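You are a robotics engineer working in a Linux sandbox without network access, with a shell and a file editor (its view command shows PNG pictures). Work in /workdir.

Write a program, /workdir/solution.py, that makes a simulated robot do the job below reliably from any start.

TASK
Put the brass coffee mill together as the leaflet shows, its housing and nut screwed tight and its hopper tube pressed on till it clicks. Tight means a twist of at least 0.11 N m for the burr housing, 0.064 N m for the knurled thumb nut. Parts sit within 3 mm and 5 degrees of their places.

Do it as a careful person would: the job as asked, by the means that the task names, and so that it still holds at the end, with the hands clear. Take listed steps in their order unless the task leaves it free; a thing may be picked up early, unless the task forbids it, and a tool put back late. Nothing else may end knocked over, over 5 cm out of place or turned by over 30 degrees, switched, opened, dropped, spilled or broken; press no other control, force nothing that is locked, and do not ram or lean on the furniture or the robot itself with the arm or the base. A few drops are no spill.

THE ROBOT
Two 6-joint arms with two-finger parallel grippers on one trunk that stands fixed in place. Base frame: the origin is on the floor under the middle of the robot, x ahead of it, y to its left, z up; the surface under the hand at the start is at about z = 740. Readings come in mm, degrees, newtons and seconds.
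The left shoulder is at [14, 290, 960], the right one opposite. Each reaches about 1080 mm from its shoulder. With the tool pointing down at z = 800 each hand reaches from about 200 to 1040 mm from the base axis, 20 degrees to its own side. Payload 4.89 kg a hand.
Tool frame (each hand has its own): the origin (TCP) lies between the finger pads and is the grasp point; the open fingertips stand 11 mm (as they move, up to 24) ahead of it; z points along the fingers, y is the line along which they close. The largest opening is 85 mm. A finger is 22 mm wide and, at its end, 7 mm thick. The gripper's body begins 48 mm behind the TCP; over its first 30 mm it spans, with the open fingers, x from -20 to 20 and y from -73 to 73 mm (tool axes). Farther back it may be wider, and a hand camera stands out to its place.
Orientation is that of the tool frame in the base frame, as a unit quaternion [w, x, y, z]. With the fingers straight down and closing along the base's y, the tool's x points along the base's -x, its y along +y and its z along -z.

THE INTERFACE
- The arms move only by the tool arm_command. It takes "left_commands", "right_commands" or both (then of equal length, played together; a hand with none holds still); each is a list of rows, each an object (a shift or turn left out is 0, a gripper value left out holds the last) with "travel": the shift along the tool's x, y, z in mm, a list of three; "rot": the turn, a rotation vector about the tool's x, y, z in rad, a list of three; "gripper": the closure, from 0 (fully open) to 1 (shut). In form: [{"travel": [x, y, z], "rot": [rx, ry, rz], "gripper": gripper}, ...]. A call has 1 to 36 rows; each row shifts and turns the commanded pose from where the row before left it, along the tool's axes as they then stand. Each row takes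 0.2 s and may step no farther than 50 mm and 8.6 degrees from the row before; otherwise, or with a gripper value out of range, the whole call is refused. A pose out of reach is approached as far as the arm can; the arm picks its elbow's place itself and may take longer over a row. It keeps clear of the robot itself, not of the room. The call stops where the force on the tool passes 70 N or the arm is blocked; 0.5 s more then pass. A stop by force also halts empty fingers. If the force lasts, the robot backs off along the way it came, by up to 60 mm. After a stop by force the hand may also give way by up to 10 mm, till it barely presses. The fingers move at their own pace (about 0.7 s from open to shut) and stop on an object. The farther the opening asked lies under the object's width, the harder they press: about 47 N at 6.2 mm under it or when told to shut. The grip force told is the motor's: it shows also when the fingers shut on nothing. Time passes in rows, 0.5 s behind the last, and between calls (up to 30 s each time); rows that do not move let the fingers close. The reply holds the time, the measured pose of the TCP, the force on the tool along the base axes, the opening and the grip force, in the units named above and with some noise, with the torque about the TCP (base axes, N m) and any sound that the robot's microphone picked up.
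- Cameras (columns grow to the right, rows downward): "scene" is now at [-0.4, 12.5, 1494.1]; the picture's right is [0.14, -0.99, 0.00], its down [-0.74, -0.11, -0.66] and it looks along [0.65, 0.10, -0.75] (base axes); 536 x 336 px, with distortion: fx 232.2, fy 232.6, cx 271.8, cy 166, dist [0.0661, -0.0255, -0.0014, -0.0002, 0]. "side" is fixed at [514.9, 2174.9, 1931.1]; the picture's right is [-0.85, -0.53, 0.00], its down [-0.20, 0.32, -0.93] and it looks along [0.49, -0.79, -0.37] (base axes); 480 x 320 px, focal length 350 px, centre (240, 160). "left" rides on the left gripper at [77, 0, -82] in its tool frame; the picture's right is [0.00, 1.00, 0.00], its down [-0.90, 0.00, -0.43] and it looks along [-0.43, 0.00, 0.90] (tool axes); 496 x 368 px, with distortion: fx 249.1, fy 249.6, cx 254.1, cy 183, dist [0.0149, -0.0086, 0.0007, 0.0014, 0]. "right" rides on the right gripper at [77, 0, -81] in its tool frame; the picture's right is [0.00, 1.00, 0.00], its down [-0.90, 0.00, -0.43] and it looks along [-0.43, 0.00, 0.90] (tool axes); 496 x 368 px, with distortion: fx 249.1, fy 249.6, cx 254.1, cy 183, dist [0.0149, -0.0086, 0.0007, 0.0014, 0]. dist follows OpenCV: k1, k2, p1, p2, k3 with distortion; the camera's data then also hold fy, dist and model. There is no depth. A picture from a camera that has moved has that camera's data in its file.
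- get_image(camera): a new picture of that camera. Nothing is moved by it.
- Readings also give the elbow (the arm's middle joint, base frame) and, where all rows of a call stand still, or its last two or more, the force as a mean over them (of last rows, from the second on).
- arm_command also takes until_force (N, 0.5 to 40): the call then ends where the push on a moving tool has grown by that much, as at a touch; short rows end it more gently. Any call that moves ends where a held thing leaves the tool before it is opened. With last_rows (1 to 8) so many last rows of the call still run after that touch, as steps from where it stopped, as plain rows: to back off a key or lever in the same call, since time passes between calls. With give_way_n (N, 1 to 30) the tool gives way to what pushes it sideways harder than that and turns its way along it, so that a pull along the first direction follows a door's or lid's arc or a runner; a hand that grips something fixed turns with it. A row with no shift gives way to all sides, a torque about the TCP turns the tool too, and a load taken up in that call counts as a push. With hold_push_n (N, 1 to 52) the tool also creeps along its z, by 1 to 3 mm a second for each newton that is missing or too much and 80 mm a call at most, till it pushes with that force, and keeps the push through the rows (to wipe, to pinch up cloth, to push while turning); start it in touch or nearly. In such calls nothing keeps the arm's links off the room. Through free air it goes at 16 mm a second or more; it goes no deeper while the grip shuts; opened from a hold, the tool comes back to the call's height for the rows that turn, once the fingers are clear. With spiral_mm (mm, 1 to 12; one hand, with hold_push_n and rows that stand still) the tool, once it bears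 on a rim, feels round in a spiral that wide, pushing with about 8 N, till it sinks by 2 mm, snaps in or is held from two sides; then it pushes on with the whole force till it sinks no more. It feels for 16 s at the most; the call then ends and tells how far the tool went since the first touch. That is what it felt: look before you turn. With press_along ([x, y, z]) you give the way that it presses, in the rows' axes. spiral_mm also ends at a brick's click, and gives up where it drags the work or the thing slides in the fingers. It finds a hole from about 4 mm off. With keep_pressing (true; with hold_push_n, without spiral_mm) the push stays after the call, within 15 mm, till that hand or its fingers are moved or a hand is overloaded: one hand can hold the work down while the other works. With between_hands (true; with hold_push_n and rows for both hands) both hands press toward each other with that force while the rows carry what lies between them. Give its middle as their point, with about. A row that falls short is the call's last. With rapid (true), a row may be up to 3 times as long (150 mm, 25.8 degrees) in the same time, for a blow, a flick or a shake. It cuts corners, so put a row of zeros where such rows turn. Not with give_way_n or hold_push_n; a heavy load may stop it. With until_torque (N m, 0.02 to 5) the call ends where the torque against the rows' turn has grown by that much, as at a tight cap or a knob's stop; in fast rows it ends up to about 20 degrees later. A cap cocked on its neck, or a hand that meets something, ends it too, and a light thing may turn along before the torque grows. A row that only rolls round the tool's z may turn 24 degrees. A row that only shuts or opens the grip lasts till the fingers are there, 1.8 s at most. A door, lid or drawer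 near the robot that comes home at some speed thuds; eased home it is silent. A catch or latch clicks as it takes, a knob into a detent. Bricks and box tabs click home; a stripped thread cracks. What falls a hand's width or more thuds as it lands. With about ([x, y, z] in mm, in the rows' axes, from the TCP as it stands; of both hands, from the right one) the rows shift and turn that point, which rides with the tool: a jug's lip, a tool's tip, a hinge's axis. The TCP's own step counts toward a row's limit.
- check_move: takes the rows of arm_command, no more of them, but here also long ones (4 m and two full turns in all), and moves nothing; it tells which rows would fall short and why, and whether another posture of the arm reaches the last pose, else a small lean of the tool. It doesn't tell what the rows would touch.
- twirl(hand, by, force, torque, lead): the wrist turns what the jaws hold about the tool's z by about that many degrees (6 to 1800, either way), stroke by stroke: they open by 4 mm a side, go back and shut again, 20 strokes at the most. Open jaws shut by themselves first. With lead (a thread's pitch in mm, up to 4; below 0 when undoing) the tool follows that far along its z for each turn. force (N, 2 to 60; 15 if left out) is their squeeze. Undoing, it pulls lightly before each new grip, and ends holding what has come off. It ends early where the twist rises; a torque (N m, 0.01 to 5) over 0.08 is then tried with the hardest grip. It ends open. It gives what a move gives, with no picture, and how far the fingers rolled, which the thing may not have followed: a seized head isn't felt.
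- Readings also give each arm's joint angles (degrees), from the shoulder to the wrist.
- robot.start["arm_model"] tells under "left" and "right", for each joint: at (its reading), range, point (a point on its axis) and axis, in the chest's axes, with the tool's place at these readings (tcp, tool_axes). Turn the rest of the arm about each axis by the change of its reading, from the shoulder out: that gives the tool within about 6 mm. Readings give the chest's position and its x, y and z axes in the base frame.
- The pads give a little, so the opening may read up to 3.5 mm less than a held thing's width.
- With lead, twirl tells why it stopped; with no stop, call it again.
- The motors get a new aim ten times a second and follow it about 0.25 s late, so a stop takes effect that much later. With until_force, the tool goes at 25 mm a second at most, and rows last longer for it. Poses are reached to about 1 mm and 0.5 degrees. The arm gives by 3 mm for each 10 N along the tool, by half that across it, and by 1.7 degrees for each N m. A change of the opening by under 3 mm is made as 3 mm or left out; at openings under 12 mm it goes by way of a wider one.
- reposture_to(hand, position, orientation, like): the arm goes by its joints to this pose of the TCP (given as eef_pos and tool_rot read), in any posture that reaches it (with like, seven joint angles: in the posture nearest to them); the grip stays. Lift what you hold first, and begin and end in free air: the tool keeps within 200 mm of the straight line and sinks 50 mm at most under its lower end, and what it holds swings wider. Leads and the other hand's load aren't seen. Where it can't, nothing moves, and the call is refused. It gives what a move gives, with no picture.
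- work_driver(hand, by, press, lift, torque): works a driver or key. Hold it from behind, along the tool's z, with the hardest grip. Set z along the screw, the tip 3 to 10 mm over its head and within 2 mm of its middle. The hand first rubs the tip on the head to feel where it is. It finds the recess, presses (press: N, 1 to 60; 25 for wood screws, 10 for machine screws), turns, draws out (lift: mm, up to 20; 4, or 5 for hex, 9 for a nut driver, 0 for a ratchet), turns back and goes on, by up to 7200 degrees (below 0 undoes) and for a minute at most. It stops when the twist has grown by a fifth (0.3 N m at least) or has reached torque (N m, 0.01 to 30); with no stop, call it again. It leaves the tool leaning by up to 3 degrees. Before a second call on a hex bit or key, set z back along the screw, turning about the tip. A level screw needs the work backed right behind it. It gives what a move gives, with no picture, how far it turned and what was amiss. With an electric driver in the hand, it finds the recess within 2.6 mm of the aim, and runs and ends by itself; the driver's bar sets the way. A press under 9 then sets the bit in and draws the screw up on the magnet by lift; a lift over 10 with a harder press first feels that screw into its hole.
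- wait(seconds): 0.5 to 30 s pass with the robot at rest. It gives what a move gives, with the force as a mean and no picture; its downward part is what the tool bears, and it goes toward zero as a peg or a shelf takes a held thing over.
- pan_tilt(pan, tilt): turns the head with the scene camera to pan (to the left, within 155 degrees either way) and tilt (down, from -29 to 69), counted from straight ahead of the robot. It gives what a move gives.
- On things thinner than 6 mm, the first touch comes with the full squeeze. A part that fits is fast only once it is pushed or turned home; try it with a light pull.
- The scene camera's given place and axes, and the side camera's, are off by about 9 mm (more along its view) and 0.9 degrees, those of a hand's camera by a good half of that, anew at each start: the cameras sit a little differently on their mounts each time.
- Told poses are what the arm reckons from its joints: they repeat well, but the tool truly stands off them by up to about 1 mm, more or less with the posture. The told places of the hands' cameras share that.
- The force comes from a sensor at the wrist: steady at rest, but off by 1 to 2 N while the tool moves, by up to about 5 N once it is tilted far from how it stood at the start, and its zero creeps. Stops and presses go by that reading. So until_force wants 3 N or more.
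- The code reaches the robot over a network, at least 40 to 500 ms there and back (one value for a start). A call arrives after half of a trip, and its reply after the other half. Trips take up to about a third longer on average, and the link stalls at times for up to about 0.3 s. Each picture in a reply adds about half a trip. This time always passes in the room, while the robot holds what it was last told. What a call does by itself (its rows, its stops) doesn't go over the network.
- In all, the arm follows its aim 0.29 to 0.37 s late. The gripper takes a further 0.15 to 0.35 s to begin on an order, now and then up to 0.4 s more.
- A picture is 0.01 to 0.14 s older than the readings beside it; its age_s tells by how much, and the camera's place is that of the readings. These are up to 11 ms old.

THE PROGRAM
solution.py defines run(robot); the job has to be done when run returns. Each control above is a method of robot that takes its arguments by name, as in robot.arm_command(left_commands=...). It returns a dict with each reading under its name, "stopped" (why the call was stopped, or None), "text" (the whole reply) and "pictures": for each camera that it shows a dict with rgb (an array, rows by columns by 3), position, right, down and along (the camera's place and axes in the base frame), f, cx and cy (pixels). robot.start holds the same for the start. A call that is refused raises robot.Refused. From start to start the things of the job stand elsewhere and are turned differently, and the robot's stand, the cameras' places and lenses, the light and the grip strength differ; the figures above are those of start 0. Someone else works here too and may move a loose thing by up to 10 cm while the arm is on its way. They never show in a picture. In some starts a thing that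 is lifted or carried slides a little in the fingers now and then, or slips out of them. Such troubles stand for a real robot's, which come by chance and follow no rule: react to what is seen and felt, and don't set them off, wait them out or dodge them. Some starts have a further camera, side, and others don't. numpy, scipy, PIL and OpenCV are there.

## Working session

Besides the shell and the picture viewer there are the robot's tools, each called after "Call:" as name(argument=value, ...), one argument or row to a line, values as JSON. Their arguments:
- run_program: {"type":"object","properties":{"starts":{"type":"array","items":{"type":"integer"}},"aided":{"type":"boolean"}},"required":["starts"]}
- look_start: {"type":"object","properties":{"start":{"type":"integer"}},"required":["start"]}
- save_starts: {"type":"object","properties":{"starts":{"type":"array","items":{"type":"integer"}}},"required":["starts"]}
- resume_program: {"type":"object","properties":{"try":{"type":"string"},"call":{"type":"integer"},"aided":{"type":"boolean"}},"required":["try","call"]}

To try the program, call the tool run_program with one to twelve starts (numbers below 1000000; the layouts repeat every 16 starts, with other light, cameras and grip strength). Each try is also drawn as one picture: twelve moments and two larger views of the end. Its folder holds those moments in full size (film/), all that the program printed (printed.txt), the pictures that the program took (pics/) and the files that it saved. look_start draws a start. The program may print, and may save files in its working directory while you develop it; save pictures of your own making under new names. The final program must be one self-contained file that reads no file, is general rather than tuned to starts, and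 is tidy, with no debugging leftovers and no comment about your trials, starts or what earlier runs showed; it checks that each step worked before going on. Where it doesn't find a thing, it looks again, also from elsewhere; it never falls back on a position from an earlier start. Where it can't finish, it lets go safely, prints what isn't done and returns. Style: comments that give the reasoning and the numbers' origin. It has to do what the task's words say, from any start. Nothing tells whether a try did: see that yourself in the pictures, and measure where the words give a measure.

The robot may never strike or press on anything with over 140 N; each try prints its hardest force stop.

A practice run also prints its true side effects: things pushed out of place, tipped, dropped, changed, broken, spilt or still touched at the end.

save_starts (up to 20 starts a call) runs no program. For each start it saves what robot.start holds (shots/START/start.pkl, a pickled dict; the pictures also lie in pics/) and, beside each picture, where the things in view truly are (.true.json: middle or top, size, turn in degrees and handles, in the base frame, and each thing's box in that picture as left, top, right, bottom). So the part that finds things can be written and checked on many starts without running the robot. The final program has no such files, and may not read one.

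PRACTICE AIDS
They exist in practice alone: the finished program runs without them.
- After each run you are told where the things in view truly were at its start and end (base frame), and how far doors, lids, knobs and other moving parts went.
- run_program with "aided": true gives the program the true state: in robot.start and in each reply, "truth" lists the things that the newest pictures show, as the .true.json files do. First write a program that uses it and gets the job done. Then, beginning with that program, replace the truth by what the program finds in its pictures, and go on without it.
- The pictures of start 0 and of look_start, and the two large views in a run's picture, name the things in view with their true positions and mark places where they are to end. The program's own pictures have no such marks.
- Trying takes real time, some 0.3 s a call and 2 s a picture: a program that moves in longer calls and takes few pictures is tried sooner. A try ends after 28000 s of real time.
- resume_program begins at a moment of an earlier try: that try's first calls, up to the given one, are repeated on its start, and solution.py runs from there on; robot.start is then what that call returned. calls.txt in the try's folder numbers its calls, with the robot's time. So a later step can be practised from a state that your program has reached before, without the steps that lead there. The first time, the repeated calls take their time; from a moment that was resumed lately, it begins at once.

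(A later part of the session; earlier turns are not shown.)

View /tmp/m.png

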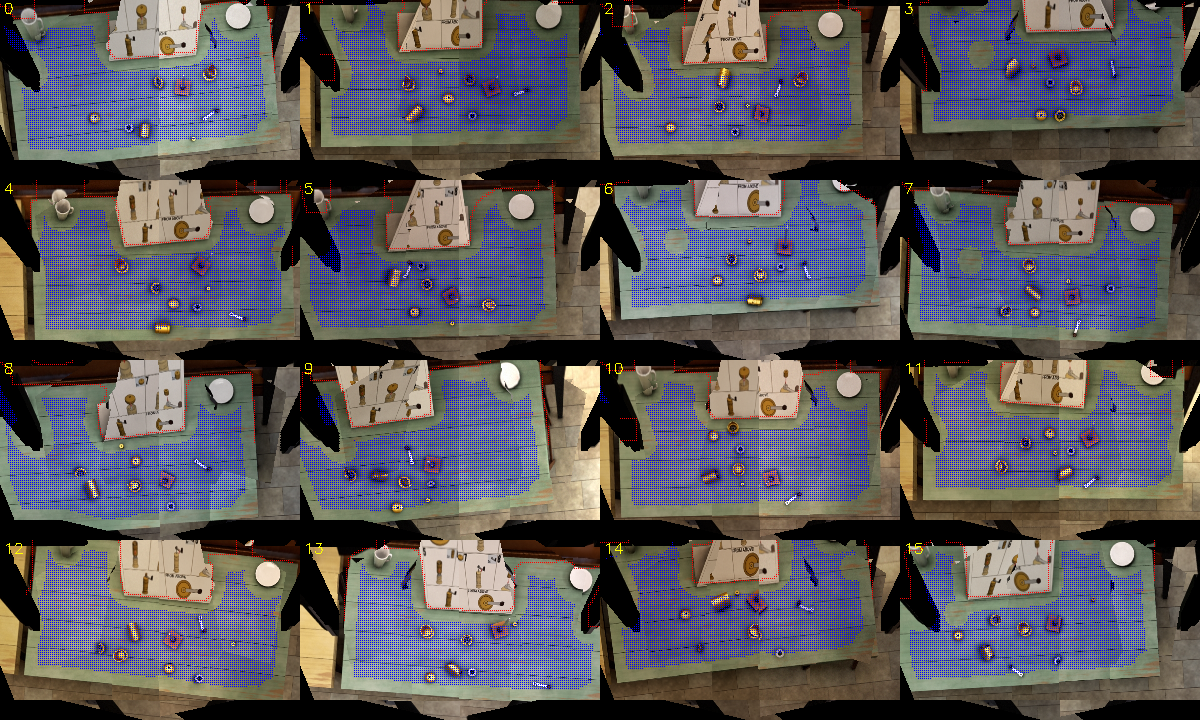

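```bash
cd /workdir && wc -l src/* && cat dev/ed.py dev/build.sh
```

```text
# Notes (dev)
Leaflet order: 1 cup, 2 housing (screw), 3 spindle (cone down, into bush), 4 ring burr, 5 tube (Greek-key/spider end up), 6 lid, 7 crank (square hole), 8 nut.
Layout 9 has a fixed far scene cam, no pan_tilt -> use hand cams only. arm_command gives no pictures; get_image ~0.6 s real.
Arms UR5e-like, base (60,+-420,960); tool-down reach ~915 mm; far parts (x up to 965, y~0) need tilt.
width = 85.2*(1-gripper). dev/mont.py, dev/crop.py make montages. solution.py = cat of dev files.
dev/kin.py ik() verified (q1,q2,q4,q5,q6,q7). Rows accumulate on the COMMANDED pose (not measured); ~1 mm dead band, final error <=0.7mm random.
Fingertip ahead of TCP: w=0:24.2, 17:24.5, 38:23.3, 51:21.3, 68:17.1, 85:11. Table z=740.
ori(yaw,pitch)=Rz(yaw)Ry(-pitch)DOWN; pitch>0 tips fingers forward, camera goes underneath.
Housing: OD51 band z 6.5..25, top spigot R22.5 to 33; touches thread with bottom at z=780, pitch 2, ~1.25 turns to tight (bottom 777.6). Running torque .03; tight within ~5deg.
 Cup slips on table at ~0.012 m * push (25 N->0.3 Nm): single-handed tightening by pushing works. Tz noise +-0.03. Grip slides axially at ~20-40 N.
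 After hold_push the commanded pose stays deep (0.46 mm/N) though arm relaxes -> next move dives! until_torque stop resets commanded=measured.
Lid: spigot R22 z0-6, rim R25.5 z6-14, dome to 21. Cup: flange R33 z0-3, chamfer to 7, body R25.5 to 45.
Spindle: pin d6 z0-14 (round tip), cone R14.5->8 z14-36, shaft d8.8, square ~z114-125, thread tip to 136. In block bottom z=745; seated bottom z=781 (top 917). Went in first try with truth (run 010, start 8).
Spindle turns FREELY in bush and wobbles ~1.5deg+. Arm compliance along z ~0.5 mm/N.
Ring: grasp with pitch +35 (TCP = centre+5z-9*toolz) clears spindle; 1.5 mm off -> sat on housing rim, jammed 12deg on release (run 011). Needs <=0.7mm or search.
 (correction: in 011/012 the fingertips were level with ring bottom and so could hit the housing rim; grip ring higher.) Ring seated z 797..821. Spindle can rest leaning 3deg (run 012).
Tube truth yaw = direction of its TOP (key band) end. Replays (resume) are not exactly identical.
Tube: grasp lying with ori(yaw toward bottom end, +30), upright at pitch -60 (camera on top sees spider). Put hub over (leaning) tip, down till bottom ~824, centre, down; resistance from bottom 804; r['heard']=='snap' at ~25 N; seated 803..878 (run 014). Lying tube's truth yaw is unreliable.
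  124 src/p1_base.py
  160 src/p2_shapes.py
  433 src/p3_vision.py
  207 src/p4_arm.py
  438 src/p5_bench.py
  444 src/p6_job.py
 1806 total
P={k:__import__('glob').glob(f'/workdir/src/p{k}_*')[0] for k in range(1,7)}; P['h']='/workdir/dev/harness.py'; P['m']='/workdir/dev/mock.py'
def sub(f,a,b):
    f=P[f]; s=open(f).read(); assert s.count(a)==1,(f,a,s.count(a)); open(f,'w').write(s.replace(a,b))
def cut(f,a,b,new):
    f=P[f]; s=open(f).read(); assert s.count(a)==1,(f,a,s.count(a)); i=s.index(a); j=s.index(b,i+1) if b else len(s); open(f,'w').write(s[:i]+new+s[j:])
#!/bin/bash
# build.sh [dev [steps]]
cd /workdir; cat src/p*.py > solution.py
if [ "$1" = dev ]; then echo "STEPS = ${2:-99}; CHAOS = dict(${3})" >> solution.py; cat dev/harness.py >> solution.py; fi
python3 -c "compile(open('solution.py').read(),'s','exec')" && wc -l solution.py
```

```bash
cd /workdir && cat src/p5_bench.py
```

```text
# ---------------------------------------------------------------------- handling loose parts

PLUMB = -40.0    # at this pitch the camera is straight over the pads' lowest corners
YAWS = range(-180, 180, 15)
# The width between the pads, and the height on the part down to which they reach: as low as the
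# table and the mill allow, so that a part may slide a little and still be held.
GRIPS = {"cup": (51, 14), "housing": (51, 8), "spindle": (8.8, 72), "ring": (40, 6.5),
         "tube": (51, 42), "lid": (51, 3.5), "crank": (16, 2.5), "nut": (19.5, 2.5)}
# From these places (x, y, yaw of the left hand, mirrored for the right) the cameras cover all
# of the table that the arms reach.
SURVEY = np.array([(600, 430, 0), (800, 430, -80), (780, 100, 0), (600, 60, 0)])
SURVEY_OFFSETS = [(0, 0, 0), (-50, -70, -20), (-90, 60, 20)]
SURVEY_HEIGHT = TABLE + 300
BOWS = (0, 35, -35, 70, -70, 110, -110, 150, -150)    # detours round what is in a load's way
HANDY = np.array([640, 0, TABLE])    # here both arms work at about three quarters of their reach


def grasp(point, yaw, pitch, width):
    """The tool pose that has the lowest parts of the pads on either side of a point."""
    rotation = attitude(yaw, pitch)
    return pose(point - rotation @ [11 * np.sign(pitch), 0, fingertip(width)], rotation)


def holds(name, frame, pitches, by_knob=False):
    """Tool poses that grip a part as it lies, each with the load that it gives."""
    width, low = (19, 12) if by_knob else GRIPS[name]
    axis = by_knob * KNOB_REACH * X
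    yaws = heading(frame[:3, 0]) + np.array([0, 180]) if name == "crank" and not by_knob else YAWS
    point = placed(frame, axis + low * Z)
    if tilt(frame) > 45:
        point = placed(frame, axis + MIDDLE[name][2] * Z) - 14 * Z    # its axis crosses the whole pad
        point[2] = max(point[2], bottom(name, frame) + 3)
        yaws = heading(frame[:3, 2]) + np.array([0, 180]) if lies(frame) else YAWS
    tools = [grasp(point, yaw, pitch, width) for yaw in yaws for pitch in pitches]
    return [(tool, Load(name, inv(tool) @ frame, width)) for tool in tools]


def end_holds(name, frame, pitches):
    """Holds on the two ends of a lying part, for when it has rolled up against something."""
    width = 14 if name == "crank" else HEIGHT[name]
    point = placed(frame, width / 2 * Z)
    point[2] = bottom(name, frame) + max(GRIPS[name][0] - 18, 3)
    tools = [grasp(point, heading(frame[:3, 2]) + yaw, pitch, width) for yaw in (-90, 90) for pitch in pitches]
    return [(tool, Load(name, inv(tool) @ frame, width)) for tool in tools if lies(frame) and width < 80]


def righted(frame, load):
    """How a part is turned once the hand that holds it slantwise has swung down and on, by 90 degrees."""
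    return turn(90 * unit(np.cross((frame @ inv(load.frame))[:3, 2], -Z))) @ frame[:3, :3]


def useful_holds(name, frame):
    """For an upright part the holds with the camera straight over it, else those that right it."""
    if tilt(frame) < 45:
        return holds(name, frame, [PLUMB])
    return [(tool, load) for tool, load in holds(name, frame, (-45, 35, 45), by_knob=name == "crank")
            if tilt(righted(frame, load)) < tilt(frame) - 45]


def gap(balls, points):
    """The least gap between balls and things that count as solid from their points down."""
    apart = np.hypot(cdist(balls[:, :2], points[:, :2]), np.maximum(balls[:, 2:3] - points[:, 2], 0))
    return (apart - balls[:, 3:]).min(initial=np.inf)


def sweep(start, goal, stride, winding=0, bow=0):
    """Poses one row apart from start to goal, with extra whole turns about the vertical (winding)
    and bowed out to the left."""
    swing = wrapped(yaw_of(goal) - yaw_of(start)) + winding
    unturned = turned(goal, -swing * Z, goal[:3, 3])
    angle, way = np.hypot(swing, norm(turn_of(inv(start) @ unturned))), goal[:3, 3] - start[:3, 3]
    shares = np.linspace(0, 1, int(max(np.hypot(norm(way), np.pi * bow) / stride, angle / 7.8)) + 2)
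    poses = [shifted(between(start, unturned, share), bow * np.sin(np.pi * share) * unit(np.cross(Z, way)))
             for share in shares]
    return [turned(frame, share * swing * Z, frame[:3, 3]) for frame, share in zip(poses, shares)]


class Parts(dict):
    """The poses of the things that are in no hand, by name."""

    def __missing__(self, name):
        raise Missing(name, "has not been found yet")


class Bench:
    """Knows where things lie on the table, and moves hands and parts about among them."""

    def __init__(self, robot):
        readings = dict(robot.start)
        self.arms = [Arm(robot, readings, name) for name in ("left", "right")]
        self.parts = Parts()
        self.walls = np.zeros((0, 3))    # tops of what may stand behind the free table
        self.spots = np.zeros((0, 3))    # places well inside the free table
        self.dazzled = set()             # arms whose pictures are washed out
        self.doubtful = {"tube"}         # parts that may turn out to stand on their heads
        self.offsets = {arm: cycle(SURVEY_OFFSETS) for arm in self.arms}

    @property
    def riders(self):
        """The parts on the mill that are still kept track of by themselves."""
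        return [name for name, frame in self.parts.items() if bottom(name, frame) > TABLE + 25]

    def other(self, arm):
        return self.arms[arm is self.arms[0]]

    # Planning

    def room(self, arm, tool, opening, load=None, touching=()):
        """The least gap round an arm and its load; fingers and load may touch the named things."""
        balls = arm.balls(tool, opening)
        if balls is None:
            return -np.inf
        bulk = balls[balls[:, 3] > 20]
        if load:
            balls = np.vstack([balls, np.insert(placed(tool @ load.frame, CLOUD[load.name]), 3, 5.0, axis=1)])
        over_table = balls if load else balls[balls[:, 3] > 15]    # empty fingers may go right down
        gaps = [gap(balls, self.walls), (over_table[:, 2] - over_table[:, 3]).min() - TABLE]
        waiting = self.other(arm).balls(self.other(arm).station, self.other(arm).opening)
        if waiting is not None:
            gaps.append((cdist(balls[:, :3], waiting[:, :3]) - balls[:, 3:] - waiting[:, 3]).min())
        for name, frame in self.parts.items():
            gaps.append(gap(bulk if name in touching else balls, placed(frame, CLOUD[name])))
        return min(gaps)

    def merit(self, arm, tools, opening, load=None, touching=()):
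        """How well some poses suit an arm, by the room round it and in its joints; 0 if they don't."""
        room, ease = 15, 40
        for tool in tools:
            room = min(room, self.room(arm, tool, opening, load, touching))
            if room < 4:
                return 0
            joints = arm.posture(tool)[0]
            ease = min(ease, *(joints - JOINT_LOW), *(JOINT_HIGH - joints))
        way = abs(-arm.side * joints[5] - arm.roll) / 100 + norm(tools[0][:3, 3] - arm.aim[:3, 3]) / 200
        return (10 + room + ease / 3 - way) * (0.1 if arm in self.dazzled else 1)

    def ways(self, arm, goal, stride):
        """The ways across to a goal, the best first. So that a load would not fall far or on
        something, it goes round things rather than over them, and is raised as late as can be."""
        low, high = sorted((arm.aim[2, 3], goal[2, 3]))
        under, over = np.arange(low, high, 30), np.arange(high, max(high, 1100) + 1, 30)
        heights, bows = (np.r_[under, over], BOWS) if arm.load else (np.r_[over, under], [0])
        for nearer, height in product((0, 0.1, 0.25), heights):
            inner = ends = [at_height(end, height) if arm.posture(at_height(end, height)) else end
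                            for end in (arm.aim, goal)]
            if nearer:    # if the hand cannot turn on the direct way, it turns pointing down, nearer to the shoulder
                inner = [pose(end[:3, 3] + nearer * (arm.shoulder - end[:3, 3]) * [1, 1, 0], attitude(yaw_of(end), 0))
                         for end in ends]
            if all(self.room(arm, tool, arm.opening, arm.load) > 2 for tool in ends + inner):
                ways = [sweep(ends[0], inner[0], stride) + sweep(*inner, stride, winding, bow)
                        + sweep(inner[1], ends[1], stride) for bow, winding in product(bows, (0, 360, -360))]
                yield from sorted(ways, key=lambda way: self.hazard(way @ arm.load.frame)) if arm.load else ways

    def hazard(self, frames):
        """The length of a load's way in rows, and more where it comes within 30 mm of being over a thing."""
        gaps = [cdist(frames[:, :2, 3], placed(frame, CLOUD[name])[:, :2]).min(1) for name, frame in self.parts.items()]
        return len(frames) + sum(np.maximum(min(30, each[0], each[-1]) - each, 0).sum() for each in gaps) / 2

    def stray(self, frames):
        """How far each pose is outside the safe middle of the table."""
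        return cdist(np.array(frames)[:, :2, 3], self.spots[:, :2]).min(1)

    def passable(self, arm, way, opening, overhang):
        """Whether there is room on a way, and a load strays no further than the overhang."""
        if not all(map(arm.posture, way)):
            return False
        if arm.load:
            stray = self.stray(way @ arm.load.frame)
            if stray.max() > max(overhang, stray[0], stray[-1]):
                return False
        # Start and goal may be tight places; away from them the margin grows to 15 mm.
        places = np.array(way)[:, :3, 3]
        margins = np.minimum(2 + cdist(places, places[[0, -1]]).min(1) / 4, 15)
        return all(self.room(arm, tool, opening, arm.load) > margin for tool, margin in zip(way, margins))

    def travel(self, arm, goal, opening=None):
        """Goes up, across and down to the goal, once the other arm is out of the way."""
        other = self.other(arm)
        if norm(other.aim[:3, 3] - other.station[:3, 3]) > 30:
            self.travel(other, other.station)
        speed = 130 if arm.load else 220
        for overhang in (20, np.inf) if arm.load else (np.inf,):
            for way in self.ways(arm, goal, speed * ROW_TIME):
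                if self.passable(arm, way, max(arm.opening, opening or 0), overhang):
                    arm.move(*way, goal, speed=speed, opening=opening, rest=1)
                    if arm.stopped or norm(arm.pose[:3, 3] - goal[:3, 3]) > 20:
                        arm.aim = arm.pose
                        raise Trouble(f"the {arm.name} arm was stopped on its way")
                    return arm.trim()
        raise Trouble(f"there is no free way for the {arm.name} arm")

    def park(self):
        """Takes both arms home, first the one that is at work while the other waits."""
        waiting, working = sorted(self.arms, key=lambda arm: norm(arm.aim[:3, 3] - arm.station[:3, 3]))
        waiting.station = waiting.aim
        for arm in working, waiting:
            self.travel(arm, arm.home)
            arm.station = arm.home

    # Looking

    def overview(self, arm, places):
        views = []
        for x, y, yaw in places:
            tool = pose([x, y, SURVEY_HEIGHT], attitude(yaw, 0))
            if self.room(arm, tool, FULL_OPENING) > 14:
                self.travel(arm, tool, None if arm.load else FULL_OPENING)
                views.append(arm.look())
        return views

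    def survey(self, arm):
        """Pictures of the arm's half of the table, taken from other places each time."""
        return self.overview(arm, (SURVEY + next(self.offsets[arm])) * [1, arm.side, arm.side])

    def side_views(self, point, count, distances=(210,)):
        """Up to so many pictures of a point from the side, from headings that lie well apart."""
        tools = [pose(point, attitude(yaw, 40)) @ pose(-CAMERA - distance * SIGHT)
                 for distance in distances for yaw in YAWS]
        rated = [(self.merit(arm, [tool], FULL_OPENING), arm, tool) for arm in self.arms if not arm.load for tool in tools]
        views = []
        for merit, arm, tool in sorted(rated, key=first, reverse=True):
            if merit and len(views) < count and all(abs(tool[:3, 1] @ view.tool[:3, 1]) < 0.75 for view in views):
                with suppress(Trouble):
                    self.travel(arm, tool, FULL_OPENING)
                    views.append(arm.look())
        if not views:
            raise Trouble("no hand can get a look from the side")
        return views

    def explore(self):
        """Looks over the whole table: finds the parts, corrects the cameras and maps the free space."""
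        self.park()
        views = {arm: self.survey(arm) for arm in self.arms}
        glare = {arm: np.mean([view.rgb.min(2) > 250 for view in views[arm]]) for arm in self.arms}
        self.dazzled = {arm for arm in self.arms if glare[arm] > max(0.04, glare[self.other(arm)])}
        for arm in self.arms:
            calibrate_roughly(views[arm])
        clear = [view for arm in self.arms if arm not in self.dazzled for view in views[arm]]
        self.parts = Parts(detect(clear, [*SEAT, "block"], {}))
        for arm in self.arms:
            calibrate(views[arm], self.parts)
        self.walls, self.spots = map_table(clear, self.parts)
        for name in SEAT:
            if name not in self.parts:
                self.find(name, HANDY)

    def find(self, name, near):
        """Looks for a thing round a place, then all over the table."""
        names = [name, "block"] if name == "spindle" else [name]
        known = {other: frame for other, frame in self.parts.items() if other not in names}
        arms = sorted(self.arms, key=lambda arm: (arm in self.dazzled, bool(arm.load), norm(arm.pose[:3, 3] - near)))
        # The clear part of the picture is centred some 30 mm beyond the hand; 790 is its reach up there.
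        shoulder = arms[0].shoulder
        way = (near - 30 * X - shoulder) * [1, 1, 0]
        x, y, _ = shoulder + way * min(1, 790 / norm(way))
        views = self.overview(arms[0], [(x, y - 40, 0), (x - 40, y + 40, 0)])
        for arm in [None] + arms:
            views += self.survey(arm) if arm else []
            found = detect(views, names, known, fallen=True)
            if name in found:    # whether that is it, and how it lies, is only sure from nearby
                peak = np.append(placed(found[name], MIDDLE[name])[:2], top(name, found[name]))
                found = detect(views + self.side_views(peak, 2), names, known, fallen=True, near=peak)
            if name in found:
                self.doubtful.add(name)
                return self.parts.update(found)
        found = detect(views, [name], known, fallen=True, least=0.15)
        if name not in found or name in self.riders:
            raise Trouble(f"the {name} is nowhere to be seen")
        self.dislodge(name, found[name])

    def hiding(self, name):
        """The things that may hide some of the named one."""
        return [(SHAPES[other], frame) for other, frame in self.parts.items() if other != name] + [
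            (SHAPES[arm.load.name], arm.held) for arm in self.arms if arm.load and arm.load.name != name]

    def spot(self, view, name, reach):
        """Measures a thing where it is expected."""
        frame = self.parts[name]
        guesses, least = [frame], SEEN
        if lies(frame):
            guesses, least = [turned(frame, yaw * Z, placed(frame, MIDDLE[name])) for yaw in range(-6, 7, 3)], FAINT
        elif name == "spindle":    # standing on its pin, it may lean by 3 degrees
            guesses, least = [turned(frame, lean, frame[:3, 3]) for lean in grid(X, Y, 3, 1.5)], FAINT
        frame, support = locate(view, SHAPES[name], guesses, reach, ON_TABLE, self.hiding(name))
        if support < least:
            raise Missing(name, "is not where it was")
        self.parts[name] = frame

    def check_upright(self, views, name):
        """Which way up a round part stands is only sure from close above."""
        frame = self.parts[name]
        sides = frame, turned(frame, 180 * X, placed(frame, MIDDLE[name]))
        upright, inverted = (sum(fit(view, SHAPES[name], side, 3, ON_TABLE, self.hiding(name))[1].closeness()
                                 for view in views) for side in sides)
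        if inverted > upright:
            self.parts[name] = sides[1]
            raise Trouble(f"the {name} stands on its head")

    # Taking and putting down

    def hover(self, tool, load):
        """The pose over a hold from which the fingertips (up to 27 mm below the TCP) clear the part."""
        return at_height(tool, top(load.name, tool @ load.frame) + 47)

    def ranked(self, choices, touching=()):
        """The possible ones among some holds, the best first, as (arm, load)."""
        if any(bottom(load.name, tool @ load.frame) > TABLE + 15 for tool, load in choices):
            touching = [*touching, "block"]    # it may lie on that
        rated = [(self.merit(arm, [tool, self.hover(tool, load)], load.width + 28, None, touching), arm, load)
                 for arm in self.arms for tool, load in choices]
        return [(arm, load) for merit, arm, load in sorted(rated, key=first, reverse=True) if merit]

    def reach_for(self, arm, load):
        """Brings the open fingers round a part. It is measured from above, and once more between
        the fingers, since it may be moved up to the last moment."""
        def tool():
            return self.parts[load.name] @ inv(load.frame)

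        self.travel(arm, self.hover(tool(), load), load.width + 28)
        above = arm.look()
        self.spot(above, load.name, 12)
        arm.move(self.hover(tool(), load))
        free = arm.move(tool(), speed=25, until_force=6)
        close = arm.look()
        self.spot(close, load.name, 4)
        plumb = tilt(self.parts[load.name]) < 45 and close.tool[2, 0] > 0.5
        if plumb and load.name in self.doubtful.intersection(REVERSIBLE):
            self.check_upright([above, close], load.name)
        if not free:
            raise Trouble(f"the fingers met something on their way to the {load.name}")
        if norm(tool()[:3, 3] - arm.pose[:3, 3]) > 1:
            arm.move(tool())

    def take(self, arm, load):
        self.reach_for(arm, load)
        arm.jaws(0)
        frame = inv(arm.pose) @ self.parts.pop(load.name)
        frame[1, 3] = load.frame[1, 3]    # the jaws centre what they close on
        arm.load = load._replace(frame=frame)
        arm.check_load()
        arm.rise(25, speed=60)

    def free_spots(self, name):
        """Places with room for a hand all round."""
        spots = self.spots
        for other, frame in self.parts.items():
            if other != name:    # what stands tall has to clear the hand's camera as well
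                margin = 115 if top(other, frame) > TABLE + 100 else 62
                spots = spots[cdist(spots[:, :2], placed(frame, CLOUD[other])[:, :2]).min(1) > margin]
        return spots

    def resting_tool(self, arm, load, rotation, near):
        """A tool pose that sets the load down on a free spot near a place, turned like that but at
        a heading that lets the work go on."""
        rotation = levelled(rotation) if tilt(rotation) < 45 else rotation
        spots = sorted(self.free_spots(load.name), key=lambda spot: norm(spot - near))
        for spot in spots[:300:15] + spots[300:1500:80]:
            frames = [resting(load.name, turn(yaw * Z) @ rotation, spot) for yaw in YAWS]
            rated = [(self.merit(arm, [tool, self.hover(tool, load)], load.width + 16, None, [load.name]), tool)
                     for tool in frames @ inv(load.frame)]
            for merit, tool in sorted(rated, key=first, reverse=True):
                if merit and self.ranked(useful_holds(load.name, tool @ load.frame), [load.name]):
                    return tool
        return None

    def put_down(self, arm, tool):
        name = arm.load.name
        self.travel(arm, shifted(tool, 40 * Z))    # it may have slid that far down in the fingers
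        if arm.rise(-50, speed=15, until_force=4):
            self.spots = self.spots[norm(self.spots - arm.held[:3, 3], axis=1) > 60]
            raise Trouble(f"there is no table under the {name}")
        self.parts[name] = resting(name, (tool @ arm.load.frame)[:3, :3], placed(arm.held, MIDDLE[name]))
        arm.release(arm.load.width)
        self.spot(arm.look(), name, 8)

    def unload(self, arm):
        """Puts down what a hand holds: upright, but the spindle on its side."""
        name, rotations = arm.load.name, [np.eye(3), arm.held[:3, :3]]
        if name == "spindle":
            rotations = [max((attitude(0, pitch) @ arm.load.frame[:3, :3] for pitch in (-45, 45)), key=tilt)]
        for rotation in rotations:
            tool = self.resting_tool(arm, arm.load, rotation, arm.held[:3, 3])
            if tool is not None:
                return self.put_down(arm, tool)
        raise Trouble(f"there is no room to put the {name} down")

    def leave(self):
        """Empties the hands and takes them clear of the work."""
        for arm in self.arms:
            with suppress(Trouble):
                if arm.load:
                    self.unload(arm)
        try:
            self.park()
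        except Trouble:
            for arm in self.arms:
                arm.rise(80, speed=25, until_force=10)

    def dislodge(self, name, frame):
        """A part that fits no resting pose leans on something. It is taken by feel and laid on free table."""
        self.parts.pop(name, None)
        self.doubtful.add(name)
        rated = [(self.room(arm, tool, load.width + 34), arm, tool, load)
                 for arm in self.arms for tool, load in holds(name, frame, (0, 20), by_knob=name == "crank")
                 if not arm.load and self.merit(arm, [shifted(tool, 70 * Z), shifted(tool, 30 * Z)], load.width + 34)]
        if not rated:
            raise Trouble(f"no hand can take the {name} where it leans")
        _, arm, tool, load = max(rated, key=first)
        self.travel(arm, shifted(tool, 70 * Z), load.width + 34)
        if not arm.move(tool, speed=20, until_force=5):
            arm.rise(fingertip(load.width) - fingertip(arm.opening) + 1)
        arm.jaws(0)
        if arm.opening < 2:
            raise Missing(name, "is not in the fingers")
        arm.load = Load(name, inv(arm.pose) @ frame, arm.opening)
        arm.rise(45, speed=40)
        self.unload(arm)

    def shift(self, name):
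        """Moves a part to a handy spot. One that is not upright gets a quarter turn towards that,
        if a hand can come at it from the right side where it lies."""
        frame, pitches = self.parts[name], (-40, -20, 0, 20, 40)
        plans = [(arm, load, righted(frame, load)) for arm, load in self.ranked(useful_holds(name, frame), [name])
                 if tilt(frame) > 45]
        for choices in holds(name, frame, pitches, by_knob=name == "crank"), end_holds(name, frame, pitches):
            plans += [(arm, load, frame[:3, :3]) for arm, load in self.ranked(choices)]
        # A lying part is taken only a short way, as it would roll off if it fell while on the move.
        middle = placed(frame, MIDDLE[name])
        near = middle + 50 * unit(HANDY - middle) if lies(frame) else HANDY
        for arm, load, rotation in plans:
            tool = self.resting_tool(arm, load, rotation, near)
            if tool is not None:
                self.take(arm, load)
                self.put_down(arm, tool)
                return
        raise Trouble(f"no hand can take the {name} where it lies")
```

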